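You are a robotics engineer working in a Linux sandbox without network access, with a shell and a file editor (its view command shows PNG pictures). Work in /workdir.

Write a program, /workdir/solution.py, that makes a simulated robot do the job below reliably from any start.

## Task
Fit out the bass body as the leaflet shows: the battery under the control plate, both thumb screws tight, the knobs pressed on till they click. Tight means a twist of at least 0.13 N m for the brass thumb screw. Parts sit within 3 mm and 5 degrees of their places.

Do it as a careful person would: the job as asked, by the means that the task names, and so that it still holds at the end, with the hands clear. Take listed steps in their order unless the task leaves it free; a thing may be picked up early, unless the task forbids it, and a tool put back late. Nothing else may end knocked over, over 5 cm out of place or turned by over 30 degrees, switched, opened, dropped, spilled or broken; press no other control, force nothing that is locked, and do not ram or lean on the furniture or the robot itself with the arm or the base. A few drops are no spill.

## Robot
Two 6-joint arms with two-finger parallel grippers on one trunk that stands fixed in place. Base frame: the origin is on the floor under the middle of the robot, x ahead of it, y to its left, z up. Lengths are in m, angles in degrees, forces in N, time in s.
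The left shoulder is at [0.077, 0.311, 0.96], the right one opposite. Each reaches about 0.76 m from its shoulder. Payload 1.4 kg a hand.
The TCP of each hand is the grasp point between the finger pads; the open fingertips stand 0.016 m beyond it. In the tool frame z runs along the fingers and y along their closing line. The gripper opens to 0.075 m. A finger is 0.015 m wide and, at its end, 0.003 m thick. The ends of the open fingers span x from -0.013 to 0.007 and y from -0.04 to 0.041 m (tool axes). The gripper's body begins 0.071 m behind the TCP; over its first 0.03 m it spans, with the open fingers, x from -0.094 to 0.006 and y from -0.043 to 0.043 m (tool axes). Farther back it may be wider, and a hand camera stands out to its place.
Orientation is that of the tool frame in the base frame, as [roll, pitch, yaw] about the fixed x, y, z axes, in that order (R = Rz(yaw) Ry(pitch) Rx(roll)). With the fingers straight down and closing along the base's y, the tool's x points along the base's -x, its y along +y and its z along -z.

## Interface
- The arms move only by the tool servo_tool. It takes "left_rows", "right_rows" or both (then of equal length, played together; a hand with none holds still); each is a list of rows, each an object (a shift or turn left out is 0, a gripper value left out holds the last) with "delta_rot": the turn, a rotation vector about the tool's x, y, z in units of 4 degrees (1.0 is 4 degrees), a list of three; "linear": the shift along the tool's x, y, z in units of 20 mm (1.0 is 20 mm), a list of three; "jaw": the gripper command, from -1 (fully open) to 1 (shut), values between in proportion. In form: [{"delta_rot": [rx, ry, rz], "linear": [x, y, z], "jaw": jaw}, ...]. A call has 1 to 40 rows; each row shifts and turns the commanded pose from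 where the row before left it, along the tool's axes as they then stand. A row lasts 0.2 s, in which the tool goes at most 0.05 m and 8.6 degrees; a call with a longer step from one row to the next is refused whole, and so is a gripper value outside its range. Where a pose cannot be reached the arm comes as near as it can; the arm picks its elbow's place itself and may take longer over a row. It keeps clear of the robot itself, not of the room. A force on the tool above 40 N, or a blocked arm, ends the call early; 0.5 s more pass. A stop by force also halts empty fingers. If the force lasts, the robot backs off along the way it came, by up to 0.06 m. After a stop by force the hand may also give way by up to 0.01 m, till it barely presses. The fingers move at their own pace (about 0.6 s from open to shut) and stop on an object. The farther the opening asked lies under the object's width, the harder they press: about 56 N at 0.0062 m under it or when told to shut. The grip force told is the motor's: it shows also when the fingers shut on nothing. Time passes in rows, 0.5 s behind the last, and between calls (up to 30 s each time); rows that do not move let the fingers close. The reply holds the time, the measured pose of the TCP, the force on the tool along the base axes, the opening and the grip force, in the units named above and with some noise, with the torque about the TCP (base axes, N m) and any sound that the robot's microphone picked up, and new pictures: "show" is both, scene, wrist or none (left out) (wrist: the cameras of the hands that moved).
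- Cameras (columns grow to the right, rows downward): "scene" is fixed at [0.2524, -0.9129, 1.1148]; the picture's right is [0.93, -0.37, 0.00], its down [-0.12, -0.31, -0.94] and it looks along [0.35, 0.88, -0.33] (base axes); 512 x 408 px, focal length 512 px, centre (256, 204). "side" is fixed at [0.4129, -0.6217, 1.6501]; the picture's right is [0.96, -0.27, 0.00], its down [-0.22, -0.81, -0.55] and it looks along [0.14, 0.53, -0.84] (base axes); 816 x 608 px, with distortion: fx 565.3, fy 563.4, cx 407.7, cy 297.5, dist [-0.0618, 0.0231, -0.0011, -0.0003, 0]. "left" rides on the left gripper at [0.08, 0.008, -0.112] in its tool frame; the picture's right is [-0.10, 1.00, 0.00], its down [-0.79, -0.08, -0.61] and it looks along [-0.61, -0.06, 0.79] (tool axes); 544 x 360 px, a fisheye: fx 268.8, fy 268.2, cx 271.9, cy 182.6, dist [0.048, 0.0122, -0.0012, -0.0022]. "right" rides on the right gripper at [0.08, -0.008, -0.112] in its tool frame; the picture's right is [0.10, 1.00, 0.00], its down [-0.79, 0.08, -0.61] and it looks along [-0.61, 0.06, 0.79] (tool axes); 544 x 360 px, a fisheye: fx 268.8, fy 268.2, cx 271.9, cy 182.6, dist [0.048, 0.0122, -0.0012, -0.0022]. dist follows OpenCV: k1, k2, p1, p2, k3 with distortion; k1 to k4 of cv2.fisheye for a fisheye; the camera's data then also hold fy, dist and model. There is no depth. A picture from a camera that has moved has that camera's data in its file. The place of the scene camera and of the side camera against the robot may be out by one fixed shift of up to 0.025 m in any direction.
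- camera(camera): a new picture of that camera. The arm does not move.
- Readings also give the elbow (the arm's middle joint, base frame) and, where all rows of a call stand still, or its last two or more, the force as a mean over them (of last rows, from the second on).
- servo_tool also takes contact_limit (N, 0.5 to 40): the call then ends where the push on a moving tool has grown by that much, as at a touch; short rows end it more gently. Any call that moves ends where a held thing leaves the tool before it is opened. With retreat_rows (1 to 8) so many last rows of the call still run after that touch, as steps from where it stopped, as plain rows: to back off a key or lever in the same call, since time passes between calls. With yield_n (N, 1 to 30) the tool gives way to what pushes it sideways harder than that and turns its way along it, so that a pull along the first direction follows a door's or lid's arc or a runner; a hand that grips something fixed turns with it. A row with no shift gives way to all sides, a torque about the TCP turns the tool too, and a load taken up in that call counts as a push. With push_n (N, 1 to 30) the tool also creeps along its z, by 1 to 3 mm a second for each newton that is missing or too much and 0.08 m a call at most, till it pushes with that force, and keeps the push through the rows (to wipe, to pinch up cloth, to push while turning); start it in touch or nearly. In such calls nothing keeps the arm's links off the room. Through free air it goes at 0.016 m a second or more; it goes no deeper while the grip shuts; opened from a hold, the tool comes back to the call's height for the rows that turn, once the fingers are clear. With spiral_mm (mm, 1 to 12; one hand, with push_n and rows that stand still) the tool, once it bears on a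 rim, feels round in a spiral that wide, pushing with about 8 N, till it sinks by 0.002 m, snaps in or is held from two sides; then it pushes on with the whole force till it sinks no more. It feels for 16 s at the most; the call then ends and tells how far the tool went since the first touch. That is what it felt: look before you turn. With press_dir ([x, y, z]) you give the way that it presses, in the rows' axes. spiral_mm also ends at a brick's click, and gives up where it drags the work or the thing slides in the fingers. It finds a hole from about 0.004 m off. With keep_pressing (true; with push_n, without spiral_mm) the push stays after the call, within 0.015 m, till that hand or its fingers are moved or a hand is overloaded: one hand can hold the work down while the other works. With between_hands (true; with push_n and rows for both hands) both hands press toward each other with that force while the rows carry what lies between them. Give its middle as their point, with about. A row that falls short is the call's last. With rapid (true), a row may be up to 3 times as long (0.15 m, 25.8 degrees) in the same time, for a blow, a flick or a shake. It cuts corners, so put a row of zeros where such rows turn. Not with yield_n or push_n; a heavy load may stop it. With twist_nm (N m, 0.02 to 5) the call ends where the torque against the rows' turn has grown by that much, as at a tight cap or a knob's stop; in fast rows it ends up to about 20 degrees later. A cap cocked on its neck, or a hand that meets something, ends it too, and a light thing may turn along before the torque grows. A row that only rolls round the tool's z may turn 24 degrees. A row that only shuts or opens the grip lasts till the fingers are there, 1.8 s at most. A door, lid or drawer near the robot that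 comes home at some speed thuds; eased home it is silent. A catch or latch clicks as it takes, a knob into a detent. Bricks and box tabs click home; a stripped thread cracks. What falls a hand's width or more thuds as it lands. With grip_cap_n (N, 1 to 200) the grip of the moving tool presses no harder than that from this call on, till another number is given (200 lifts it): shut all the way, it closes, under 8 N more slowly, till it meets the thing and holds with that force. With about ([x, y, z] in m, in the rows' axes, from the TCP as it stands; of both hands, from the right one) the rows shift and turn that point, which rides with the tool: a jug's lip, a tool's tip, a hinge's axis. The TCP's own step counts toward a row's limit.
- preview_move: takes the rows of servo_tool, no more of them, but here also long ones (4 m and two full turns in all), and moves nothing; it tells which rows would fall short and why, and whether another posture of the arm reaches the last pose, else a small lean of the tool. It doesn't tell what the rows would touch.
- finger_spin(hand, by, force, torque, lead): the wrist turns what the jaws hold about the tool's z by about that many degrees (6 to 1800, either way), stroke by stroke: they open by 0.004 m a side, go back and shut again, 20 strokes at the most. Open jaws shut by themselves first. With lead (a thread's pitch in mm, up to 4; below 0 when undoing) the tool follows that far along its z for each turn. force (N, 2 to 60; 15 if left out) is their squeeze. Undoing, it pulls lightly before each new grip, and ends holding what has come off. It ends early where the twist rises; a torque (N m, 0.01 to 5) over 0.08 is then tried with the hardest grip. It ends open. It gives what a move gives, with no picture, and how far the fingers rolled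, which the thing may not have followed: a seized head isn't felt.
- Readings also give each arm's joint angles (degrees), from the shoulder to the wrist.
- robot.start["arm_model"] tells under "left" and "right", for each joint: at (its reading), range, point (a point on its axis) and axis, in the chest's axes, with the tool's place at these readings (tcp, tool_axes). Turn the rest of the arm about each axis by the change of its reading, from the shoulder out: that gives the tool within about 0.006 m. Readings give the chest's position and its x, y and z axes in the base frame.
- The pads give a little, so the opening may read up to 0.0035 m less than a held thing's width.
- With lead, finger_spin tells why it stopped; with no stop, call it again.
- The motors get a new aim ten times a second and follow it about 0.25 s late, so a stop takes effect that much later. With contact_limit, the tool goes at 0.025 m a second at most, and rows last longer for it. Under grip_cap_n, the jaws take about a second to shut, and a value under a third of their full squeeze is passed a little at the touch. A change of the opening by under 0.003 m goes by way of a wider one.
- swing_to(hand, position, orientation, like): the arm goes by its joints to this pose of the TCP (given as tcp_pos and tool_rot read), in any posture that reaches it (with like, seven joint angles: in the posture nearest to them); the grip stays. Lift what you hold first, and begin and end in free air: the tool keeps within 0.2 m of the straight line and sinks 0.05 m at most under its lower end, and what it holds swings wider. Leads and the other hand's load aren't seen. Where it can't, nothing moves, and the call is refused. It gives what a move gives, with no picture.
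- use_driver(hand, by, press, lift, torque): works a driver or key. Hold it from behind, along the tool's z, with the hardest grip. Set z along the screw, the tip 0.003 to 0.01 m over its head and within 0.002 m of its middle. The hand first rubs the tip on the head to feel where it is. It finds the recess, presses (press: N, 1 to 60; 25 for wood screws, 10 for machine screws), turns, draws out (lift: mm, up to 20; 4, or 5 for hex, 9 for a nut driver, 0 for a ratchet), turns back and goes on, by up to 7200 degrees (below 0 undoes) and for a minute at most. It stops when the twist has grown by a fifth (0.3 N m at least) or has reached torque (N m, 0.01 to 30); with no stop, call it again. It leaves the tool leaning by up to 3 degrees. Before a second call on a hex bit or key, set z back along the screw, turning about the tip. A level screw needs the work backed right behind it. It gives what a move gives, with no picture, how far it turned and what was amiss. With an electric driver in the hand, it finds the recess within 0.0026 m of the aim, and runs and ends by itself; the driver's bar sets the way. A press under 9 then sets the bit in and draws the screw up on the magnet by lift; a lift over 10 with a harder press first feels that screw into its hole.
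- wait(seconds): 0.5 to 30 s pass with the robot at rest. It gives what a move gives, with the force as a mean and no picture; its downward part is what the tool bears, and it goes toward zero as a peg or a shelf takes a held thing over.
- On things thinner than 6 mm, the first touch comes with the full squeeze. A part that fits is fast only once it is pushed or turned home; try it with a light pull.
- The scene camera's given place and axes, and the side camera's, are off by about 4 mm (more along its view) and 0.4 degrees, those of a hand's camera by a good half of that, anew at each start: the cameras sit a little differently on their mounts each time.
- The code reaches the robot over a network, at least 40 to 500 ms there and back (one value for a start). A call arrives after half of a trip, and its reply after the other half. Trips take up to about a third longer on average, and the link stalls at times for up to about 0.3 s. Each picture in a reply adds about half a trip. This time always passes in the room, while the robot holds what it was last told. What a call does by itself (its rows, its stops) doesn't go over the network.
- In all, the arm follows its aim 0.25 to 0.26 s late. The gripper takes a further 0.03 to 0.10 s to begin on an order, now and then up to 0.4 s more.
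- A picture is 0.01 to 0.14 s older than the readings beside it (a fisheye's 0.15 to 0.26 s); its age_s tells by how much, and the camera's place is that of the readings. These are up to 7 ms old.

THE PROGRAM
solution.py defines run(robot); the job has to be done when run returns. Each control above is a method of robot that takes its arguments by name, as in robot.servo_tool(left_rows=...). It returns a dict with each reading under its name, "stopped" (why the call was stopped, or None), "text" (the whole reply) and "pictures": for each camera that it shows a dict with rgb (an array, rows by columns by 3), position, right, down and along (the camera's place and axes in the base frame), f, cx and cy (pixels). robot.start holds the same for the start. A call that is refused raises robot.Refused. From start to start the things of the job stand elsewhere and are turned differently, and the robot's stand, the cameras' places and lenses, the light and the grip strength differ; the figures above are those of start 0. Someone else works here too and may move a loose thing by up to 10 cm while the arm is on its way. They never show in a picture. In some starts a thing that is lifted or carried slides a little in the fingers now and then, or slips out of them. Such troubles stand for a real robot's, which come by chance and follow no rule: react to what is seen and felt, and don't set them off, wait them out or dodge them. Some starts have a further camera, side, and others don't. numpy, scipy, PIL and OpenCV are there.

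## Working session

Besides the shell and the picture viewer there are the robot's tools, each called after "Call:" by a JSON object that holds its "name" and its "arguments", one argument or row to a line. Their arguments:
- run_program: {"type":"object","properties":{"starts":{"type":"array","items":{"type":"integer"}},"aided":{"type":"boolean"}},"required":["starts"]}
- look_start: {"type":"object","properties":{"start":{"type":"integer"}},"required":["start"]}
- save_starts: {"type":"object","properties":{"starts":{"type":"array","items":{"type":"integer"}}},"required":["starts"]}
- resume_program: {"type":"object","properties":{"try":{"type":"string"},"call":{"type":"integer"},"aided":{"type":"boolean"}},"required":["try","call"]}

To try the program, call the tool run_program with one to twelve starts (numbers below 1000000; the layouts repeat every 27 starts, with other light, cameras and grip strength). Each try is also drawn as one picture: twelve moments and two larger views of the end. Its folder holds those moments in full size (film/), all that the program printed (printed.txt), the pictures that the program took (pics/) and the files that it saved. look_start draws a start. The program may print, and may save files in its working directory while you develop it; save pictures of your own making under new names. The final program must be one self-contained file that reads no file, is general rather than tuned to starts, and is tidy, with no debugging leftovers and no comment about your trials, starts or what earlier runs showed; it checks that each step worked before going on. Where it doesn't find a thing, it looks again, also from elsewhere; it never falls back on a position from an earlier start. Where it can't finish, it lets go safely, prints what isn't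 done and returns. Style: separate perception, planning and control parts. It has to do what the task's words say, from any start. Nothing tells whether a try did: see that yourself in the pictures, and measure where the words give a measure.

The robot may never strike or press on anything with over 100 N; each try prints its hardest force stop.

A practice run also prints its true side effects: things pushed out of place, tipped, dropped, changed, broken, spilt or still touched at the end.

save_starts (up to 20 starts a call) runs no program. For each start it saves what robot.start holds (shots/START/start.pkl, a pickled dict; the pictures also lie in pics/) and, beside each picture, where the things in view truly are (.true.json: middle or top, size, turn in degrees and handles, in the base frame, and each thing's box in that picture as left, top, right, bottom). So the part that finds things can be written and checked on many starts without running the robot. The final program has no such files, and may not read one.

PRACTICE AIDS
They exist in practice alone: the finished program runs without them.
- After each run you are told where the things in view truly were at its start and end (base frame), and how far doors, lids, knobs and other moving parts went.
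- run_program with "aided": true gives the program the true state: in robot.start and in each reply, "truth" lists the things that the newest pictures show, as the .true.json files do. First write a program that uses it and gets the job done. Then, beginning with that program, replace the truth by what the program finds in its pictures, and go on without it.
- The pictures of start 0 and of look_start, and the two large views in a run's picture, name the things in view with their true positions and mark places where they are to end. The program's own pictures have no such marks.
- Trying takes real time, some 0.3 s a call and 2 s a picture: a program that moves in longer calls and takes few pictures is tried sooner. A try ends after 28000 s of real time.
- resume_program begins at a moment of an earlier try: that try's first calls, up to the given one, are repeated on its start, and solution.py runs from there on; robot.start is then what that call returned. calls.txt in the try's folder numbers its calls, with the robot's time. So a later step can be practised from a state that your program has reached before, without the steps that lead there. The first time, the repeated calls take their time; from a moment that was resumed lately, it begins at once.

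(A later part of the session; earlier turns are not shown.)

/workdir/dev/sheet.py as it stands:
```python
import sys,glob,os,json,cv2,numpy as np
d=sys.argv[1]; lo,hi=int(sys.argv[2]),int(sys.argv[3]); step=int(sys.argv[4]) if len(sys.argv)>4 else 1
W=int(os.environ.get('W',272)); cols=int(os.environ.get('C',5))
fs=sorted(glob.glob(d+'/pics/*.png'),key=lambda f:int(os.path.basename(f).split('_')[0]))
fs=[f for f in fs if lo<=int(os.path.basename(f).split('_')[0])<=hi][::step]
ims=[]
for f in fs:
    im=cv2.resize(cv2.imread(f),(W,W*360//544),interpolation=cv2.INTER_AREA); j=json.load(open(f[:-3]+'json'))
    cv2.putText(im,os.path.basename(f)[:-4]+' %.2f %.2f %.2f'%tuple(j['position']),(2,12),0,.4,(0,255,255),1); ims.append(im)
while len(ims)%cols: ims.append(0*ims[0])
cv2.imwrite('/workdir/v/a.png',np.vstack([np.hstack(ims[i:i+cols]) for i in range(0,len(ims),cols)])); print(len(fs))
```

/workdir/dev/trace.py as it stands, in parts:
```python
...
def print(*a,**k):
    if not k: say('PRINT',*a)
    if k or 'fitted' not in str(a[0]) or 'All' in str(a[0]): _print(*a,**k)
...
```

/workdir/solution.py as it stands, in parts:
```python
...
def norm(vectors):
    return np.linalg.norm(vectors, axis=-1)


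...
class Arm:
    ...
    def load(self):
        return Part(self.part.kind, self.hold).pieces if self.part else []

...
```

View /workdir/v/a.png

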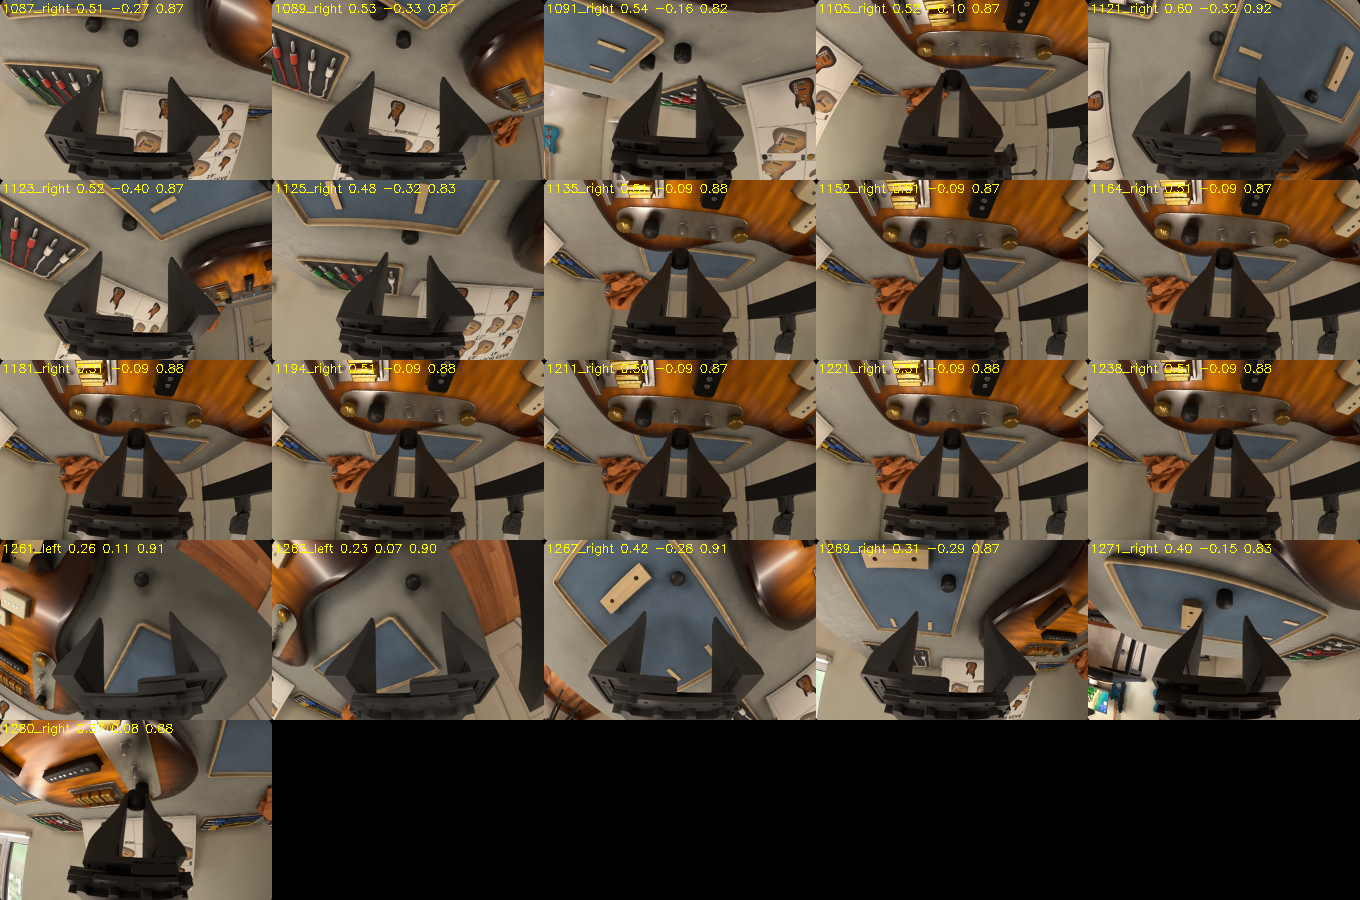

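Call:
{"name": "run_program", "arguments": {
  "starts": [287,291,292,40504,72907,111005,216013,333333,459020,567026,702012,891024],
  "aided": false
}}

```text
start 287: the program ran to its end; ended at 1696 s after 949 calls; force stops 0; side effects: none; picture: runs/027_start287/film.png
truly, at the start (base frame, m): sunburst bass body middle [0.508, 0.055, 0.749], turned 1.0 degrees; long black pickup middle [0.372, 0.337, 0.737], turned -89.0 degrees; short cream pickup middle [0.669, 0.369, 0.732], turned 116.0 degrees; short cream pickup middle [0.494, 0.374, 0.737], turned -111.0 degrees; brass saddle middle [0.425, 0.304, 0.732], turned 173.0 degrees; brass saddle middle [0.257, 0.266, 0.727], turned -103.0 degrees; brass saddle middle [0.344, 0.471, 0.727], turned 16.0 degrees; brass saddle middle [0.648, 0.253, 0.727], turned -145.0 degrees; rosewood thumb rest middle [0.257, -0.278, 0.728], turned -112.0 degrees; blue block battery middle [0.707, -0.175, 0.728], turned -171.0 degrees; control plate middle [0.558, -0.216, 0.742], turned 91.0 degrees; brass thumb screw middle [0.646, -0.246, 0.73], turned 108.0 degrees; brass thumb screw middle [0.403, -0.18, 0.735], turned -46.0 degrees; black control knob middle [0.278, -0.422, 0.729], turned 175.0 degrees; black control knob middle [0.487, -0.409, 0.729], turned -89.0 degrees; black control knob middle [0.344, -0.377, 0.729], turned 14.0 degrees
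truly, at the end (base frame, m): sunburst bass body middle [0.508, 0.055, 0.749], turned 1.0 degrees; long black pickup middle [0.39, 0.057, 0.762], turned -179.0 degrees; short cream pickup middle [0.515, 0.038, 0.762], turned 1.0 degrees; short cream pickup middle [0.481, 0.08, 0.762], turned -179.0 degrees; brass saddle middle [0.324, 0.048, 0.772], turned 1.0 degrees; brass saddle middle [0.323, 0.085, 0.772], turned 1.0 degrees; brass saddle middle [0.324, 0.066, 0.772], turned -179.0 degrees; brass saddle middle [0.325, 0.028, 0.772], turned -179.0 degrees; rosewood thumb rest middle [0.45, 0.143, 0.77], turned 1.0 degrees; blue block battery middle [0.367, -0.026, 0.736], turned 0.0 degrees; control plate middle [0.367, -0.027, 0.765], turned 0.0 degrees; brass thumb screw middle [0.442, -0.025, 0.766], turned 47.0 degrees; brass thumb screw middle [0.294, -0.028, 0.766], turned -112.0 degrees; black control knob middle [0.329, -0.027, 0.776], turned 135.0 degrees; black control knob middle [0.405, -0.027, 0.776], turned -89.0 degrees; black control knob middle [0.367, -0.027, 0.776], turned 14.0 degrees
saddle: fitted
saddle: fitted
saddle: fitted
saddle: fitted
cream pickup: fitted
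cream pickup: fitted
long pickup: fitted
thumb rest: fitted
battery: fitted
control plate: fitted
thumb screw: fitted
thumb screw: fitted
knob: fitted
knob: fitted
knob: fitted
All parts are fitted.

start 291: the program ran to its end; ended at 2032 s after 1134 calls; force stops 0; side effects: none; picture: runs/027_start291/film.png
truly, at the start (base frame, m): sunburst bass body middle [0.469, 0.053, 0.749], turned -1.0 degrees; long black pickup middle [0.605, 0.332, 0.732], turned 160.0 degrees; short cream pickup middle [0.325, 0.487, 0.732], turned -23.0 degrees; short cream pickup middle [0.481, 0.287, 0.737], turned -4.0 degrees; brass saddle middle [0.48, 0.376, 0.732], turned 42.0 degrees; brass saddle middle [0.317, 0.29, 0.732], turned 95.0 degrees; brass saddle middle [0.219, 0.326, 0.727], turned 63.0 degrees; brass saddle middle [0.397, 0.465, 0.727], turned 154.0 degrees; rosewood thumb rest middle [0.563, -0.329, 0.728], turned -90.0 degrees; blue block battery middle [0.607, -0.221, 0.728], turned -155.0 degrees; control plate middle [0.513, -0.247, 0.742], turned -90.0 degrees; brass thumb screw middle [0.291, -0.38, 0.73], turned -17.0 degrees; brass thumb screw middle [0.202, -0.286, 0.73], turned 161.0 degrees; black control knob middle [0.353, -0.141, 0.729], turned 121.0 degrees; black control knob middle [0.34, -0.394, 0.729], turned -135.0 degrees; black control knob middle [0.569, -0.39, 0.729], turned 137.0 degrees
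truly, at the end (base frame, m): sunburst bass body middle [0.468, 0.052, 0.749], turned -1.0 degrees; long black pickup middle [0.35, 0.06, 0.762], turned 178.0 degrees; short cream pickup middle [0.443, 0.078, 0.762], turned 179.0 degrees; short cream pickup middle [0.474, 0.036, 0.762], turned -1.0 degrees; brass saddle middle [0.284, 0.032, 0.772], turned -1.0 degrees; brass saddle middle [0.285, 0.07, 0.772], turned -2.0 degrees; brass saddle middle [0.285, 0.089, 0.772], turned -1.0 degrees; brass saddle middle [0.284, 0.051, 0.772], turned -1.0 degrees; rosewood thumb rest middle [0.414, 0.143, 0.77], turned -1.0 degrees; blue block battery middle [0.324, -0.023, 0.736], turned -1.0 degrees; control plate middle [0.326, -0.024, 0.765], turned 179.0 degrees; brass thumb screw middle [0.399, -0.026, 0.766], turned -11.0 degrees; brass thumb screw middle [0.251, -0.023, 0.766], turned 34.0 degrees; black control knob middle [0.326, -0.024, 0.776], turned 160.0 degrees; black control knob middle [0.288, -0.024, 0.776], turned 174.0 degrees; black control knob middle [0.364, -0.025, 0.776], turned -12.0 degrees
saddle: fitted
saddle: fitted
saddle: fitted
saddle: fitted
cream pickup: fitted
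cream pickup: stopped in row 10 (left hand): the held thing left the tool; the commanded pose is now the measured one
cream pickup: fitted
long pickup: fitted
thumb rest: fitted
battery: it doesn't go into its seat
battery: fitted
control plate: fitted
thumb screw: fitted
thumb screw: fitted
knob: fitted
knob: fitted
knob: fitted
All parts are fitted.

start 292: the program ran to its end; ended at 1826 s after 1024 calls; force stops 0; side effects: none; picture: runs/027_start292/film.png
truly, at the start (base frame, m): sunburst bass body middle [0.605, -0.066, 0.749], turned 0.0 degrees; long black pickup middle [0.47, 0.213, 0.737], turned 90.0 degrees; short cream pickup middle [0.359, 0.183, 0.732], turned -82.0 degrees; short cream pickup middle [0.571, 0.229, 0.737], turned 80.0 degrees; brass saddle middle [0.645, 0.271, 0.732], turned -5.0 degrees; brass saddle middle [0.563, 0.355, 0.727], turned 168.0 degrees; brass saddle middle [0.441, 0.389, 0.728], turned 18.0 degrees; brass saddle middle [0.737, 0.18, 0.727], turned 67.0 degrees; rosewood thumb rest middle [0.75, -0.32, 0.728], turned 144.0 degrees; blue block battery middle [0.462, -0.284, 0.733], turned -25.0 degrees; control plate middle [0.663, -0.347, 0.742], turned -90.0 degrees; brass thumb screw middle [0.351, -0.443, 0.73], turned -48.0 degrees; brass thumb screw middle [0.545, -0.299, 0.735], turned 59.0 degrees; black control knob middle [0.543, -0.472, 0.729], turned -69.0 degrees; black control knob middle [0.597, -0.391, 0.734], turned 78.0 degrees; black control knob middle [0.418, -0.384, 0.734], turned 131.0 degrees
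truly, at the end (base frame, m): sunburst bass body middle [0.605, -0.066, 0.749], turned 0.0 degrees; long black pickup middle [0.487, -0.062, 0.762], turned 1.0 degrees; short cream pickup middle [0.579, -0.04, 0.762], turned 0.0 degrees; short cream pickup middle [0.612, -0.083, 0.762], turned 0.0 degrees; brass saddle middle [0.421, -0.072, 0.772], turned 0.0 degrees; brass saddle middle [0.421, -0.053, 0.772], turned 0.0 degrees; brass saddle middle [0.421, -0.034, 0.772], turned -180.0 degrees; brass saddle middle [0.421, -0.091, 0.772], turned 0.0 degrees; rosewood thumb rest middle [0.548, 0.024, 0.77], turned -180.0 degrees; blue block battery middle [0.463, -0.145, 0.736], turned 0.0 degrees; control plate middle [0.464, -0.146, 0.765], turned 1.0 degrees; brass thumb screw middle [0.39, -0.146, 0.766], turned -109.0 degrees; brass thumb screw middle [0.538, -0.146, 0.766], turned -20.0 degrees; black control knob middle [0.464, -0.146, 0.776], turned 53.0 degrees; black control knob middle [0.502, -0.145, 0.776], turned 83.0 degrees; black control knob middle [0.426, -0.147, 0.776], turned 132.0 degrees
saddle: fitted
saddle: fitted
saddle: fitted
saddle: fitted
cream pickup: fitted
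cream pickup: fitted
long pickup: fitted
thumb rest: fitted
battery: fitted
control plate: fitted
thumb screw: fitted
thumb screw: fitted
knob: fitted
knob: fitted
knob: fitted
All parts are fitted.

start 40504: the program ran to its end; ended at 2394 s after 1194 calls; force stops 0; side effects: none; picture: runs/027_start40504/film.png
truly, at the start (base frame, m): sunburst bass body middle [0.507, -0.057, 0.749], turned 177.0 degrees; long black pickup middle [0.553, 0.229, 0.737], turned 0.0 degrees; short cream pickup middle [0.242, 0.207, 0.732], turned 178.0 degrees; short cream pickup middle [0.264, 0.303, 0.732], turned -96.0 degrees; brass saddle middle [0.36, 0.161, 0.732], turned -76.0 degrees; brass saddle middle [0.338, 0.347, 0.727], turned 96.0 degrees; brass saddle middle [0.629, 0.253, 0.727], turned 68.0 degrees; brass saddle middle [0.435, 0.381, 0.727], turned 55.0 degrees; rosewood thumb rest middle [0.241, -0.361, 0.728], turned -78.0 degrees; blue block battery middle [0.37, -0.471, 0.728], turned 67.0 degrees; control plate middle [0.515, -0.399, 0.741], turned 22.0 degrees; brass thumb screw middle [0.479, -0.515, 0.73], turned -87.0 degrees; brass thumb screw middle [0.366, -0.382, 0.735], turned -54.0 degrees; black control knob middle [0.614, -0.311, 0.729], turned -145.0 degrees; black control knob middle [0.633, -0.263, 0.729], turned -96.0 degrees; black control knob middle [0.435, -0.281, 0.734], turned 127.0 degrees
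truly, at the end (base frame, m): sunburst bass body middle [0.503, -0.046, 0.749], turned 180.0 degrees; long black pickup middle [0.62, -0.051, 0.762], turned 0.0 degrees; short cream pickup middle [0.528, -0.071, 0.762], turned 180.0 degrees; short cream pickup middle [0.496, -0.03, 0.762], turned 0.0 degrees; brass saddle middle [0.687, -0.023, 0.772], turned 0.0 degrees; brass saddle middle [0.687, -0.042, 0.772], turned 0.0 degrees; brass saddle middle [0.686, -0.079, 0.772], turned 180.0 degrees; brass saddle middle [0.687, -0.061, 0.772], turned 0.0 degrees; rosewood thumb rest middle [0.558, -0.135, 0.77], turned 0.0 degrees; control plate middle [0.644, 0.033, 0.765], turned 0.0 degrees; brass thumb screw middle [0.718, 0.033, 0.766], turned -158.0 degrees; brass thumb screw middle [0.57, 0.033, 0.766], turned -177.0 degrees; black control knob middle [0.644, 0.033, 0.776], turned -175.0 degrees; black control knob middle [0.682, 0.033, 0.776], turned -55.0 degrees; black control knob middle [0.606, 0.034, 0.776], turned 3.0 degrees; control parts tray middle [0.447, -0.347, 0.728], turned -90.0 degrees
saddle: fitted
saddle: stopped in row 12 (right hand): the held thing left the tool; the commanded pose is now the measured one
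saddle: fitted
saddle: fitted
saddle: fitted
cream pickup: fitted
cream pickup: fitted
long pickup: fitted
thumb rest: fitted
battery: fitted
control plate: fitted
thumb screw: fitted
thumb screw: fitted
knob: fitted
knob: fitted
knob: fitted
All parts are fitted.

start 72907: the program ran to its end; ended at 2200 s after 1224 calls; force stops 0; side effects: none; picture: runs/027_start72907/film.png
truly, at the start (base frame, m): sunburst bass body middle [0.603, -0.055, 0.749], turned 0.0 degrees; long black pickup middle [0.745, 0.182, 0.732], turned -173.0 degrees; short cream pickup middle [0.525, 0.226, 0.737], turned -78.0 degrees; short cream pickup middle [0.475, 0.286, 0.737], turned -112.0 degrees; brass saddle middle [0.37, 0.167, 0.727], turned -62.0 degrees; brass saddle middle [0.501, 0.395, 0.728], turned -49.0 degrees; brass saddle middle [0.362, 0.24, 0.727], turned -120.0 degrees; brass saddle middle [0.403, 0.347, 0.727], turned 160.0 degrees; rosewood thumb rest middle [0.538, -0.503, 0.728], turned -18.0 degrees; blue block battery middle [0.519, -0.294, 0.733], turned 160.0 degrees; control plate middle [0.663, -0.347, 0.742], turned -90.0 degrees; brass thumb screw middle [0.345, -0.313, 0.73], turned 49.0 degrees; brass thumb screw middle [0.398, -0.421, 0.735], turned 97.0 degrees; black control knob middle [0.742, -0.335, 0.729], turned 102.0 degrees; black control knob middle [0.591, -0.366, 0.734], turned 155.0 degrees; black control knob middle [0.448, -0.299, 0.734], turned 116.0 degrees
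truly, at the end (base frame, m): sunburst bass body middle [0.602, -0.055, 0.749], turned 0.0 degrees; long black pickup middle [0.485, -0.05, 0.762], turned 0.0 degrees; short cream pickup middle [0.609, -0.072, 0.762], turned 0.0 degrees; short cream pickup middle [0.576, -0.03, 0.762], turned -180.0 degrees; brass saddle middle [0.419, -0.04, 0.772], turned 0.0 degrees; brass saddle middle [0.418, -0.078, 0.772], turned 180.0 degrees; brass saddle middle [0.419, -0.021, 0.772], turned 180.0 degrees; brass saddle middle [0.418, -0.059, 0.772], turned 0.0 degrees; rosewood thumb rest middle [0.547, 0.035, 0.77], turned 0.0 degrees; blue block battery middle [0.46, -0.134, 0.736], turned -1.0 degrees; control plate middle [0.46, -0.133, 0.765], turned 0.0 degrees; brass thumb screw middle [0.387, -0.133, 0.766], turned -2.0 degrees; brass thumb screw middle [0.535, -0.134, 0.766], turned -82.0 degrees; black control knob middle [0.498, -0.133, 0.776], turned 136.0 degrees; black control knob middle [0.46, -0.133, 0.776], turned 162.0 degrees; black control knob middle [0.422, -0.133, 0.776], turned 138.0 degrees
saddle: fitted
saddle: fitted
saddle: fitted
saddle: fitted
cream pickup: fitted
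cream pickup: fitted
long pickup: stopped in row 10 (left hand): the held thing left the tool; the commanded pose is now the measured one
long pickup: it doesn't sit in its seat
long pickup: fitted
thumb rest: fitted
battery: fitted
control plate: fitted
thumb screw: it doesn't go into its seat
thumb screw: fitted
thumb screw: fitted
knob: fitted
knob: fitted
knob: fitted
All parts are fitted.

start 111005: the program ran to its end; ended at 2184 s after 1201 calls; force stops 0; side effects: none; picture: runs/027_start111005/film.png
truly, at the start (base frame, m): sunburst bass body middle [0.603, -0.005, 0.749], turned 0.0 degrees; long black pickup middle [0.777, 0.228, 0.732], turned 175.0 degrees; short cream pickup middle [0.567, 0.274, 0.737], turned 147.0 degrees; short cream pickup middle [0.366, 0.2, 0.732], turned 89.0 degrees; brass saddle middle [0.496, 0.236, 0.732], turned 110.0 degrees; brass saddle middle [0.339, 0.312, 0.727], turned -166.0 degrees; brass saddle middle [0.37, 0.25, 0.727], turned -83.0 degrees; brass saddle middle [0.457, 0.277, 0.732], turned -84.0 degrees; rosewood thumb rest middle [0.338, -0.304, 0.728], turned 112.0 degrees; blue block battery middle [0.516, -0.451, 0.728], turned 24.0 degrees; control plate middle [0.648, -0.303, 0.742], turned -91.0 degrees; brass thumb screw middle [0.47, -0.189, 0.73], turned 0.0 degrees; brass thumb screw middle [0.447, -0.346, 0.735], turned -47.0 degrees; black control knob middle [0.397, -0.257, 0.734], turned -157.0 degrees; black control knob middle [0.529, -0.333, 0.734], turned 82.0 degrees; black control knob middle [0.736, -0.335, 0.729], turned 41.0 degrees
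truly, at the end (base frame, m): sunburst bass body middle [0.603, -0.005, 0.749], turned 0.0 degrees; long black pickup middle [0.485, 0.0, 0.762], turned 180.0 degrees; short cream pickup middle [0.609, -0.021, 0.762], turned -180.0 degrees; short cream pickup middle [0.577, 0.021, 0.762], turned 179.0 degrees; brass saddle middle [0.419, -0.029, 0.772], turned 1.0 degrees; brass saddle middle [0.419, 0.028, 0.772], turned -180.0 degrees; brass saddle middle [0.419, 0.009, 0.772], turned 180.0 degrees; brass saddle middle [0.419, -0.01, 0.772], turned -179.0 degrees; rosewood thumb rest middle [0.547, 0.084, 0.77], turned 179.0 degrees; blue block battery middle [0.461, -0.083, 0.736], turned -1.0 degrees; control plate middle [0.462, -0.084, 0.765], turned -1.0 degrees; brass thumb screw middle [0.536, -0.084, 0.766], turned 155.0 degrees; brass thumb screw middle [0.388, -0.084, 0.766], turned -8.0 degrees; black control knob middle [0.424, -0.083, 0.776], turned -156.0 degrees; black control knob middle [0.462, -0.084, 0.776], turned 24.0 degrees; black control knob middle [0.5, -0.084, 0.776], turned 39.0 degrees
saddle: fitted
saddle: fitted
saddle: fitted
saddle: fitted
cream pickup: fitted
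cream pickup: fitted
long pickup: no grasp brings it to its seat
long pickup: no grasp brings it to its seat
long pickup: no grasp brings it to its seat
long pickup: the fingers didn't get hold of it
long pickup: the fingers didn't get hold of it
long pickup: stopped in row 3 (left hand): the held thing left the tool; the commanded pose is now the measured one
long pickup: fitted
thumb rest: fitted
battery: fitted
control plate: fitted
thumb screw: fitted
thumb screw: fitted
knob: fitted
knob: fitted
knob: fitted
All parts are fitted.

start 216013: the program ran to its end; ended at 1945 s after 1003 calls; force stops 0; side effects: none; picture: runs/027_start216013/film.png
truly, at the start (base frame, m): sunburst bass body middle [0.562, 0.109, 0.749], turned 1.0 degrees; long black pickup middle [0.603, 0.379, 0.737], turned 0.0 degrees; short cream pickup middle [0.3, 0.324, 0.732], turned 13.0 degrees; short cream pickup middle [0.681, 0.408, 0.732], turned -14.0 degrees; brass saddle middle [0.287, 0.485, 0.727], turned 91.0 degrees; brass saddle middle [0.511, 0.483, 0.727], turned -32.0 degrees; brass saddle middle [0.471, 0.511, 0.727], turned -174.0 degrees; brass saddle middle [0.523, 0.522, 0.727], turned 13.0 degrees; rosewood thumb rest middle [0.69, -0.27, 0.728], turned -117.0 degrees; blue block battery middle [0.408, -0.173, 0.733], turned 50.0 degrees; control plate middle [0.613, -0.197, 0.742], turned -90.0 degrees; brass thumb screw middle [0.509, -0.332, 0.73], turned -23.0 degrees; brass thumb screw middle [0.494, -0.25, 0.735], turned -36.0 degrees; black control knob middle [0.337, -0.363, 0.729], turned -41.0 degrees; black control knob middle [0.458, -0.354, 0.729], turned -19.0 degrees; black control knob middle [0.481, -0.146, 0.734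], turned 153.0 degrees
truly, at the end (base frame, m): sunburst bass body middle [0.562, 0.11, 0.749], turned 1.0 degrees; long black pickup middle [0.443, 0.112, 0.762], turned -179.0 degrees; short cream pickup middle [0.535, 0.134, 0.762], turned -179.0 degrees; short cream pickup middle [0.569, 0.093, 0.762], turned 1.0 degrees; brass saddle middle [0.377, 0.139, 0.772], turned 1.0 degrees; brass saddle middle [0.378, 0.102, 0.772], turned -179.0 degrees; brass saddle middle [0.378, 0.12, 0.772], turned 1.0 degrees; brass saddle middle [0.378, 0.083, 0.772], turned 1.0 degrees; rosewood thumb rest middle [0.504, 0.198, 0.77], turned 2.0 degrees; blue block battery middle [0.421, 0.027, 0.736], turned 1.0 degrees; control plate middle [0.422, 0.028, 0.765], turned 1.0 degrees; brass thumb screw middle [0.496, 0.029, 0.766], turned -58.0 degrees; brass thumb screw middle [0.348, 0.026, 0.766], turned -104.0 degrees; black control knob middle [0.384, 0.028, 0.776], turned -41.0 degrees; black control knob middle [0.422, 0.028, 0.776], turned 91.0 degrees; black control knob middle [0.46, 0.029, 0.776], turned -114.0 degrees
saddle: fitted
saddle: fitted
saddle: fitted
saddle: fitted
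cream pickup: fitted
cream pickup: fitted
long pickup: fitted
thumb rest: fitted
battery: fitted
control plate: fitted
thumb screw: fitted
thumb screw: fitted
knob: fitted
knob: fitted
knob: fitted
All parts are fitted.

start 333333: the program ran to its end; ended at 2802 s after 1203 calls; force stops 0; side effects: none; picture: runs/027_start333333/film.png
truly, at the start (base frame, m): sunburst bass body middle [0.605, -0.048, 0.749], turned -2.0 degrees; long black pickup middle [0.653, 0.229, 0.737], turned 0.0 degrees; short cream pickup middle [0.566, 0.241, 0.737], turned 167.0 degrees; short cream pickup middle [0.508, 0.253, 0.737], turned -7.0 degrees; brass saddle middle [0.732, 0.287, 0.727], turned -71.0 degrees; brass saddle middle [0.361, 0.36, 0.727], turned 141.0 degrees; brass saddle middle [0.376, 0.192, 0.727], turned -24.0 degrees; brass saddle middle [0.778, 0.153, 0.727], turned -177.0 degrees; rosewood thumb rest middle [0.35, -0.339, 0.728], turned -137.0 degrees; blue block battery middle [0.565, -0.382, 0.733], turned 180.0 degrees; control plate middle [0.656, -0.376, 0.742], turned 101.0 degrees; brass thumb screw middle [0.477, -0.472, 0.73], turned -125.0 degrees; brass thumb screw middle [0.783, -0.262, 0.73], turned 116.0 degrees; black control knob middle [0.411, -0.478, 0.729], turned -111.0 degrees; black control knob middle [0.557, -0.296, 0.734], turned 141.0 degrees; black control knob middle [0.493, -0.428, 0.734], turned 156.0 degrees
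truly, at the end (base frame, m): sunburst bass body middle [0.605, -0.048, 0.749], turned -2.0 degrees; long black pickup middle [0.486, -0.04, 0.762], turned -2.0 degrees; short cream pickup middle [0.611, -0.065, 0.762], turned 178.0 degrees; short cream pickup middle [0.579, -0.022, 0.762], turned -1.0 degrees; brass saddle middle [0.42, -0.048, 0.772], turned -2.0 degrees; brass saddle middle [0.421, -0.029, 0.772], turned -2.0 degrees; brass saddle middle [0.422, -0.01, 0.772], turned 179.0 degrees; brass saddle middle [0.42, -0.067, 0.772], turned 178.0 degrees; rosewood thumb rest middle [0.551, 0.043, 0.77], turned 178.0 degrees; blue block battery middle [0.46, -0.123, 0.736], turned -2.0 degrees; control plate middle [0.462, -0.123, 0.765], turned 178.0 degrees; brass thumb screw middle [0.387, -0.121, 0.766], turned 96.0 degrees; brass thumb screw middle [0.535, -0.125, 0.766], turned 173.0 degrees; black control knob middle [0.424, -0.122, 0.776], turned -154.0 degrees; black control knob middle [0.5, -0.125, 0.776], turned -13.0 degrees; black control knob middle [0.462, -0.123, 0.776], turned -177.0 degrees
saddle: it isn't where it was seen
saddle: fitted
saddle: fitted
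saddle: stopped in row 9 (left hand): the held thing left the tool; the commanded pose is now the measured one
saddle: fitted
saddle: it doesn't sit in its seat
saddle: fitted
cream pickup: fitted
cream pickup: fitted
long pickup: fitted
thumb rest: fitted
battery: fitted
control plate: fitted
thumb screw: fitted
thumb screw: the fingers didn't get hold of it
thumb screw: fitted
knob: fitted
knob: fitted
knob: fitted
All parts are fitted.

start 459020: the program ran to its end; ended at 1931 s after 1063 calls; force stops 0; side effects: none; picture: runs/027_start459020/film.png
truly, at the start (base frame, m): sunburst bass body middle [0.456, 0.088, 0.749], turned -2.0 degrees; long black pickup middle [0.41, 0.412, 0.737], turned 5.0 degrees; short cream pickup middle [0.304, 0.359, 0.737], turned -60.0 degrees; short cream pickup middle [0.664, 0.34, 0.732], turned -47.0 degrees; brass saddle middle [0.46, 0.362, 0.732], turned -123.0 degrees; brass saddle middle [0.206, 0.377, 0.727], turned 7.0 degrees; brass saddle middle [0.505, 0.449, 0.732], turned -91.0 degrees; brass saddle middle [0.269, 0.496, 0.727], turned -135.0 degrees; rosewood thumb rest middle [0.6, -0.108, 0.728], turned 4.0 degrees; blue block battery middle [0.496, -0.35, 0.728], turned -179.0 degrees; control plate middle [0.578, -0.244, 0.735], turned 85.0 degrees; brass thumb screw middle [0.409, -0.15, 0.735], turned 149.0 degrees; brass thumb screw middle [0.283, -0.344, 0.73], turned 38.0 degrees; black control knob middle [0.423, -0.363, 0.729], turned -41.0 degrees; black control knob middle [0.185, -0.208, 0.729], turned 151.0 degrees; black control knob middle [0.356, -0.134, 0.734], turned 127.0 degrees
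truly, at the end (base frame, m): sunburst bass body middle [0.457, 0.089, 0.749], turned -2.0 degrees; long black pickup middle [0.339, 0.096, 0.762], turned -2.0 degrees; short cream pickup middle [0.431, 0.114, 0.762], turned -2.0 degrees; short cream pickup middle [0.463, 0.072, 0.762], turned -2.0 degrees; brass saddle middle [0.273, 0.089, 0.772], turned 179.0 degrees; brass saddle middle [0.274, 0.127, 0.772], turned -2.0 degrees; brass saddle middle [0.273, 0.07, 0.772], turned 178.0 degrees; brass saddle middle [0.273, 0.108, 0.772], turned -2.0 degrees; rosewood thumb rest middle [0.404, 0.18, 0.77], turned -1.0 degrees; blue block battery middle [0.313, 0.013, 0.736], turned -2.0 degrees; control plate middle [0.314, 0.013, 0.765], turned -1.0 degrees; brass thumb screw middle [0.388, 0.011, 0.766], turned 29.0 degrees; brass thumb screw middle [0.24, 0.015, 0.766], turned 9.0 degrees; black control knob middle [0.352, 0.012, 0.776], turned -41.0 degrees; black control knob middle [0.276, 0.013, 0.776], turned 92.0 degrees; black control knob middle [0.314, 0.013, 0.776], turned 65.0 degrees
saddle: the arm fell short of a pose
saddle: fitted
saddle: fitted
saddle: fitted
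saddle: the fingers didn't get hold of it
saddle: fitted
cream pickup: fitted
cream pickup: fitted
long pickup: fitted
thumb rest: fitted
battery: fitted
control plate: fitted
thumb screw: fitted
thumb screw: fitted
knob: fitted
knob: fitted
knob: fitted
All parts are fitted.

start 567026: the program ran to its end; ended at 2124 s after 1116 calls; force stops 0; side effects: none; picture: runs/027_start567026/film.png
truly, at the start (base frame, m): sunburst bass body middle [0.56, -0.064, 0.749], turned 2.0 degrees; long black pickup middle [0.714, 0.167, 0.732], turned 63.0 degrees; short cream pickup middle [0.304, 0.207, 0.732], turned 94.0 degrees; short cream pickup middle [0.552, 0.239, 0.737], turned 111.0 degrees; brass saddle middle [0.71, 0.235, 0.727], turned 124.0 degrees; brass saddle middle [0.597, 0.376, 0.727], turned -31.0 degrees; brass saddle middle [0.538, 0.384, 0.727], turned -141.0 degrees; brass saddle middle [0.588, 0.178, 0.732], turned 161.0 degrees; rosewood thumb rest middle [0.715, -0.285, 0.728], turned 159.0 degrees; blue block battery middle [0.415, -0.467, 0.728], turned 4.0 degrees; control plate middle [0.613, -0.347, 0.742], turned -90.0 degrees; brass thumb screw middle [0.302, -0.319, 0.73], turned 24.0 degrees; brass thumb screw middle [0.513, -0.277, 0.735], turned -10.0 degrees; black control knob middle [0.305, -0.427, 0.729], turned 85.0 degrees; black control knob middle [0.447, -0.275, 0.734], turned -153.0 degrees; black control knob middle [0.54, -0.509, 0.729], turned 61.0 degrees
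truly, at the end (base frame, m): sunburst bass body middle [0.56, -0.064, 0.749], turned 2.0 degrees; long black pickup middle [0.442, -0.064, 0.762], turned 2.0 degrees; short cream pickup middle [0.533, -0.04, 0.762], turned 2.0 degrees; short cream pickup middle [0.567, -0.081, 0.762], turned -178.0 degrees; brass saddle middle [0.377, -0.095, 0.772], turned -178.0 degrees; brass saddle middle [0.376, -0.075, 0.772], turned -179.0 degrees; brass saddle middle [0.375, -0.037, 0.772], turned -178.0 degrees; brass saddle middle [0.376, -0.056, 0.772], turned -178.0 degrees; rosewood thumb rest middle [0.501, 0.023, 0.77], turned -178.0 degrees; blue block battery middle [0.42, -0.147, 0.736], turned 2.0 degrees; control plate middle [0.421, -0.149, 0.765], turned 2.0 degrees; brass thumb screw middle [0.347, -0.151, 0.766], turned -49.0 degrees; brass thumb screw middle [0.495, -0.146, 0.766], turned -69.0 degrees; black control knob middle [0.383, -0.15, 0.776], turned 148.0 degrees; black control knob middle [0.421, -0.149, 0.776], turned -147.0 degrees; black control knob middle [0.459, -0.147, 0.776], turned -75.0 degrees
saddle: it doesn't go into its seat
saddle: fitted
saddle: fitted
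saddle: fitted
saddle: fitted
cream pickup: fitted
cream pickup: fitted
long pickup: fitted
thumb rest: fitted
battery: fitted
control plate: fitted
thumb screw: fitted
thumb screw: fitted
knob: fitted
knob: fitted
knob: fitted
All parts are fitted.

start 702012: the program ran to its end; ended at 1472 s after 865 calls; force stops 0; side effects: none; picture: runs/027_start702012/film.png
truly, at the start (base frame, m): sunburst bass body middle [0.51, 0.036, 0.749], turned -2.0 degrees; long black pickup middle [0.292, 0.448, 0.732], turned -100.0 degrees; short cream pickup middle [0.45, 0.358, 0.737], turned -59.0 degrees; short cream pickup middle [0.282, 0.366, 0.732], turned -66.0 degrees; brass saddle middle [0.425, 0.279, 0.732], turned 47.0 degrees; brass saddle middle [0.676, 0.239, 0.727], turned 92.0 degrees; brass saddle middle [0.26, 0.303, 0.727], turned -61.0 degrees; brass saddle middle [0.385, 0.292, 0.732], turned -116.0 degrees; rosewood thumb rest middle [0.555, -0.376, 0.728], turned -3.0 degrees; blue block battery middle [0.633, -0.185, 0.728], turned -94.0 degrees; control plate middle [0.563, -0.247, 0.742], turned -90.0 degrees; brass thumb screw middle [0.429, -0.247, 0.735], turned 118.0 degrees; brass thumb screw middle [0.629, -0.316, 0.73], turned 152.0 degrees; black control knob middle [0.372, -0.384, 0.729], turned -103.0 degrees; black control knob middle [0.251, -0.174, 0.729], turned -9.0 degrees; black control knob middle [0.458, -0.324, 0.734], turned 168.0 degrees
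truly, at the end (base frame, m): sunburst bass body middle [0.51, 0.036, 0.749], turned -2.0 degrees; long black pickup middle [0.392, 0.045, 0.762], turned 178.0 degrees; short cream pickup middle [0.515, 0.019, 0.762], turned -3.0 degrees; short cream pickup middle [0.484, 0.062, 0.762], turned 178.0 degrees; brass saddle middle [0.325, 0.038, 0.772], turned -2.0 degrees; brass saddle middle [0.325, 0.019, 0.772], turned -2.0 degrees; brass saddle middle [0.327, 0.076, 0.772], turned -2.0 degrees; brass saddle middle [0.326, 0.057, 0.772], turned 177.0 degrees; rosewood thumb rest middle [0.457, 0.128, 0.77], turned -2.0 degrees; blue block battery middle [0.365, -0.038, 0.736], turned -3.0 degrees; control plate middle [0.366, -0.038, 0.765], turned 179.0 degrees; brass thumb screw middle [0.292, -0.035, 0.766], turned 47.0 degrees; brass thumb screw middle [0.439, -0.041, 0.766], turned 78.0 degrees; black control knob middle [0.366, -0.038, 0.776], turned -105.0 degrees; black control knob middle [0.328, -0.037, 0.776], turned -80.0 degrees; black control knob middle [0.404, -0.039, 0.776], turned 76.0 degrees
saddle: fitted
saddle: fitted
saddle: fitted
saddle: fitted
cream pickup: fitted
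cream pickup: fitted
long pickup: fitted
thumb rest: fitted
battery: fitted
control plate: fitted
thumb screw: fitted
thumb screw: fitted
knob: fitted
knob: fitted
knob: fitted
All parts are fitted.

start 891024: the program ran to its end; ended at 1714 s after 914 calls; force stops 0; side effects: none; picture: runs/027_start891024/film.png
truly, at the start (base frame, m): sunburst bass body middle [0.517, 0.049, 0.749], turned 0.0 degrees; long black pickup middle [0.446, 0.351, 0.737], turned 100.0 degrees; short cream pickup middle [0.339, 0.463, 0.732], turned -111.0 degrees; short cream pickup middle [0.272, 0.353, 0.732], turned 148.0 degrees; brass saddle middle [0.279, 0.271, 0.727], turned -108.0 degrees; brass saddle middle [0.342, 0.352, 0.732], turned 134.0 degrees; brass saddle middle [0.649, 0.34, 0.727], turned -70.0 degrees; brass saddle middle [0.611, 0.261, 0.727], turned -40.0 degrees; rosewood thumb rest middle [0.628, -0.174, 0.728], turned -102.0 degrees; blue block battery middle [0.244, -0.309, 0.728], turned -48.0 degrees; control plate middle [0.557, -0.245, 0.742], turned -90.0 degrees; brass thumb screw middle [0.244, -0.227, 0.73], turned -71.0 degrees; brass thumb screw middle [0.536, -0.401, 0.73], turned -1.0 degrees; black control knob middle [0.638, -0.278, 0.729], turned 176.0 degrees; black control knob middle [0.39, -0.193, 0.734], turned -134.0 degrees; black control knob middle [0.46, -0.208, 0.734], turned 136.0 degrees
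truly, at the end (base frame, m): sunburst bass body middle [0.517, 0.049, 0.749], turned 0.0 degrees; long black pickup middle [0.398, 0.052, 0.762], turned 0.0 degrees; short cream pickup middle [0.523, 0.032, 0.762], turned -180.0 degrees; short cream pickup middle [0.49, 0.073, 0.762], turned 0.0 degrees; brass saddle middle [0.333, 0.08, 0.772], turned -180.0 degrees; brass saddle middle [0.333, 0.061, 0.772], turned 0.0 degrees; brass saddle middle [0.333, 0.023, 0.772], turned -180.0 degrees; brass saddle middle [0.333, 0.042, 0.772], turned -180.0 degrees; rosewood thumb rest middle [0.46, 0.138, 0.77], turned 1.0 degrees; blue block battery middle [0.375, -0.033, 0.736], turned 0.0 degrees; control plate middle [0.376, -0.032, 0.765], turned -180.0 degrees; brass thumb screw middle [0.302, -0.032, 0.766], turned 140.0 degrees; brass thumb screw middle [0.45, -0.031, 0.766], turned -31.0 degrees; black control knob middle [0.414, -0.032, 0.776], turned 175.0 degrees; black control knob middle [0.338, -0.033, 0.776], turned 136.0 degrees; black control knob middle [0.376, -0.032, 0.776], turned 138.0 degrees
saddle: fitted
saddle: fitted
saddle: fitted
saddle: fitted
cream pickup: fitted
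cream pickup: fitted
long pickup: fitted
thumb rest: fitted
battery: fitted
control plate: fitted
thumb screw: fitted
thumb screw: fitted
knob: fitted
knob: fitted
knob: fitted
All parts are fitted.
```

```bash
cd /workdir; ls runs/027_start40504/pics | grep png | sort -n | tr '\n' ' ' | sed 's/.png//g;s/_right/r/g;s/_left/l/g'; python dev/sheet.py runs/027_start40504 480 720
```

```text
000l 000r 000_scene 000_side 006r 009r 012r 015r 017r 020r 024r 027r 030r 033r 038l 041l 044l 046l 049l 053l 056l 058l 061l 065r 093r 095r 098r 103l 106l 108l 118l 136l 140l 142l 147r 160l 163l 165l 175l 189l 193l 195l 197l 207l 220l 233l 252l 265l 281l 299l 318l 321l 323l 325l 345r 356r 367r 372l 374l 377l 387l 404l 407l 409l 414r 423r 440r 444l 446l 448l 458l 474l 478r 481r 483r 492r 508r 511r 513r 515r 534r 549r 561r 564r 566r 568r 582r 599r 602r 604r 606r 615r 633r 907r 909r 911r 921r 933r 1144r 1147r 1149r 1158r 1172r 1174r 1176r 1190r 1209r 1211r 1213r 1223r 1238r 1260r 1263r 1265r 20
```

View /workdir/v/a.png

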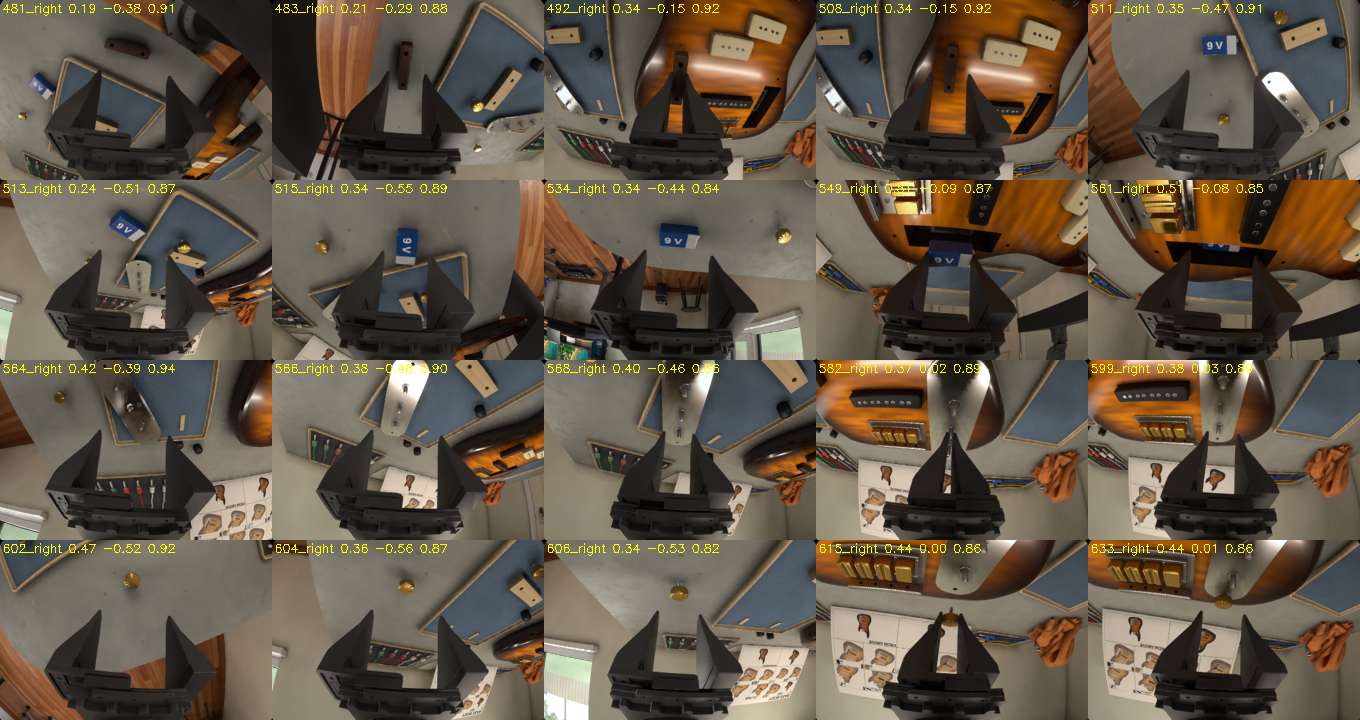

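```bash
cd /workdir && python - <<'E'
import glob,json,cv2,numpy as np
a='runs/027_start40504/pics/561_right'
p=np.array(json.load(open(a+'.json'))['position'])
c=sorted((np.linalg.norm(np.array(json.load(open(f))['position'])-p),f) for f in glob.glob('runs/026_start274/pics/*_right.json') if 450<int(f.split('/')[-1].split('_')[0])<700)
print(c[:3])
ims=[cv2.imread(f) for f in (a+'.png',c[0][1][:-4]+'png')]
ims=[cv2.resize(np.uint8(255*(i[60:200,120:400]/255)**.6),None,fx=3,fy=3,interpolation=cv2.INTER_CUBIC) for i in ims]
cv2.imwrite('v/a.png',np.vstack(ims))
exec(open('dev/end026.py').read().split("for s,t in D")[0])
D={287:"508 55 749 1;390 57 762 -179;515 38 762 1;481 80 762 -179;324 48 772 1;323 85 772 1;324 66 772 -179;325 28 772 -179;450 143 770 1;367 -26 736 0;367 -27 765 0;442 -25 766 0;294 -28 766 0;329 -27 776 0;405 -27 776 0;367 -27 776 0",
291:"468 52 749 -1;350 60 762 178;443 78 762 179;474 36 762 -1;284 32 772 -1;285 70 772 -2;285 89 772 -1;284 51 772 -1;414 143 770 -1;324 -23 736 -1;326 -24 765 179;399 -26 766 0;251 -23 766 0;326 -24 776 0;288 -24 776 0;364 -25 776 0",
292:"605 -66 749 0;487 -62 762 1;579 -40 762 0;612 -83 762 0;421 -72 772 0;421 -53 772 0;421 -34 772 -180;421 -91 772 0;548 24 770 -180;463 -145 736 0;464 -146 765 1;390 -146 766 0;538 -146 766 0;464 -146 776 0;502 -145 776 0;426 -147 776 0",
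72907:"602 -55 749 0;485 -50 762 0;609 -72 762 0;576 -30 762 -180;419 -40 772 0;418 -78 772 180;419 -21 772 180;418 -59 772 0;547 35 770 0;460 -134 736 -1;460 -133 765 0;387 -133 766 0;535 -134 766 0;498 -133 776 0;460 -133 776 0;422 -133 776 0",
111005:"603 -5 749 0;485 0 762 180;609 -21 762 -180;577 21 762 179;419 -29 772 1;419 28 772 -180;419 9 772 180;419 -10 772 -179;547 84 770 179;461 -83 736 -1;462 -84 765 -1;536 -84 766 0;388 -84 766 0;424 -83 776 0;462 -84 776 0;500 -84 776 0",
216013:"562 110 749 1;443 112 762 -179;535 134 762 -179;569 93 762 1;377 139 772 1;378 102 772 -179;378 120 772 1;378 83 772 1;504 198 770 2;421 27 736 1;422 28 765 1;496 29 766 0;348 26 766 0;384 28 776 0;422 28 776 0;460 29 776 0",
333333:"605 -48 749 -2;486 -40 762 -2;611 -65 762 178;579 -22 762 -1;420 -48 772 -2;421 -29 772 -2;422 -10 772 179;420 -67 772 178;551 43 770 178;460 -123 736 -2;462 -123 765 178;387 -121 766 0;535 -125 766 0;424 -122 776 0;500 -125 776 0;462 -123 776 0",
459020:"457 89 749 -2;339 96 762 -2;431 114 762 -2;463 72 762 -2;273 89 772 179;274 127 772 -2;273 70 772 178;273 108 772 -2;404 180 770 -1;313 13 736 -2;314 13 765 -1;388 11 766 0;240 15 766 0;352 12 776 0;276 13 776 0;314 13 776 0",
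567026:"560 -64 749 2;442 -64 762 2;533 -40 762 2;567 -81 762 -178;377 -95 772 -178;376 -75 772 -179;375 -37 772 -178;376 -56 772 -178;501 23 770 -178;420 -147 736 2;421 -149 765 2;347 -151 766 0;495 -146 766 0;383 -150 776 0;421 -149 776 0;459 -147 776 0",
702012:"510 36 749 -2;392 45 762 178;515 19 762 -3;484 62 762 178;325 38 772 -2;325 19 772 -2;327 76 772 -2;326 57 772 177;457 128 770 -2;365 -38 736 -3;366 -38 765 179;292 -35 766 0;439 -41 766 0;366 -38 776 0;328 -37 776 0;404 -39 776 0",
891024:"517 49 749 0;398 52 762 0;523 32 762 -180;490 73 762 0;333 80 772 -180;333 61 772 0;333 23 772 -180;333 42 772 -180;460 138 770 1;375 -33 736 0;376 -32 765 -180;302 -32 766 0;450 -31 766 0;414 -32 776 0;338 -33 776 0;376 -32 776 0",
40504:"503 -46 749 180;620 -51 762 0;528 -71 762 180;496 -30 762 0;687 -23 772 0;687 -42 772 0;686 -79 772 180;687 -61 772 0;558 -135 770 0;nan nan nan nan;644 33 765 0;718 33 766 0;570 33 766 0;644 33 776 0;682 33 776 0;606 34 776 0"}
for s,t in D.items():
    a=np.array([r.split() for r in t.split(';')],float); b=a[0]; best=[]
    for dy in np.linspace(-.5,.5,11):
        c,n=np.cos(np.radians(b[3]+dy)),np.sin(np.radians(b[3]+dy))
        p=np.c_[(a[1:,:2]-b[:2])@np.array([[c,-n],[n,c]]),a[1:,2]]
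        d=np.array([np.linalg.norm(np.array(q)-x,axis=1).min() for q,x in zip(S,p)]); best.append((np.nansum(d**2),np.nanmax(d)))
    print(s,'%.1f mm'%min(best)[1],np.nanmax([abs((y-b[3]+k/2)%k-k/2) for y,k in zip(a[1:,3],per)]),'deg')
E
echo; cat runs/02[67]_start*/printed.txt | grep -v "fitted" | sed 's/^[a-z ]*: //; s/stopped in row.*: //' | sort | uniq -c | sort -rn; grep -l "left the tool" runs/02[67]_start*/printed.txt | wc -l; md5sum solution.py runs/027_start287/solution.py
```

```text
[(np.float64(0.004455333881989116), 'runs/026_start274/pics/482_right.json'), (np.float64(0.005722761571129826), 'runs/026_start274/pics/565_right.json'), (np.float64(0.014362451044302938), 'runs/026_start274/pics/552_right.json')]
287 1.4 mm 1.0 deg
291 1.9 mm 1.0 deg
292 1.7 mm 1.0 deg
72907 1.3 mm 1.0 deg
111005 1.6 mm 1.0 deg
216013 1.3 mm 1.0 deg
333333 1.4 mm 1.0 deg
459020 1.1 mm 1.0 deg
567026 2.1 mm 1.0 deg
702012 1.1 mm 1.0 deg
891024 1.4 mm 1.0 deg
40504 1.5 mm 0.0 deg

      9 it isn't where it was seen
      9 it doesn't go into its seat
      7 the held thing left the tool; the commanded pose is now the measured one
      5 the fingers didn't get hold of it
      3 no grasp brings it to its seat
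      3 it doesn't sit in its seat
      2 the arm fell short of a pose
      1 the fingers didn't get down beside it
      1 the body isn't where it was
      1 it is no longer where it was
6
761a68bdd9a1f3a92323425f450ad9f3  solution.py
761a68bdd9a1f3a92323425f450ad9f3  runs/027_start287/solution.py
```

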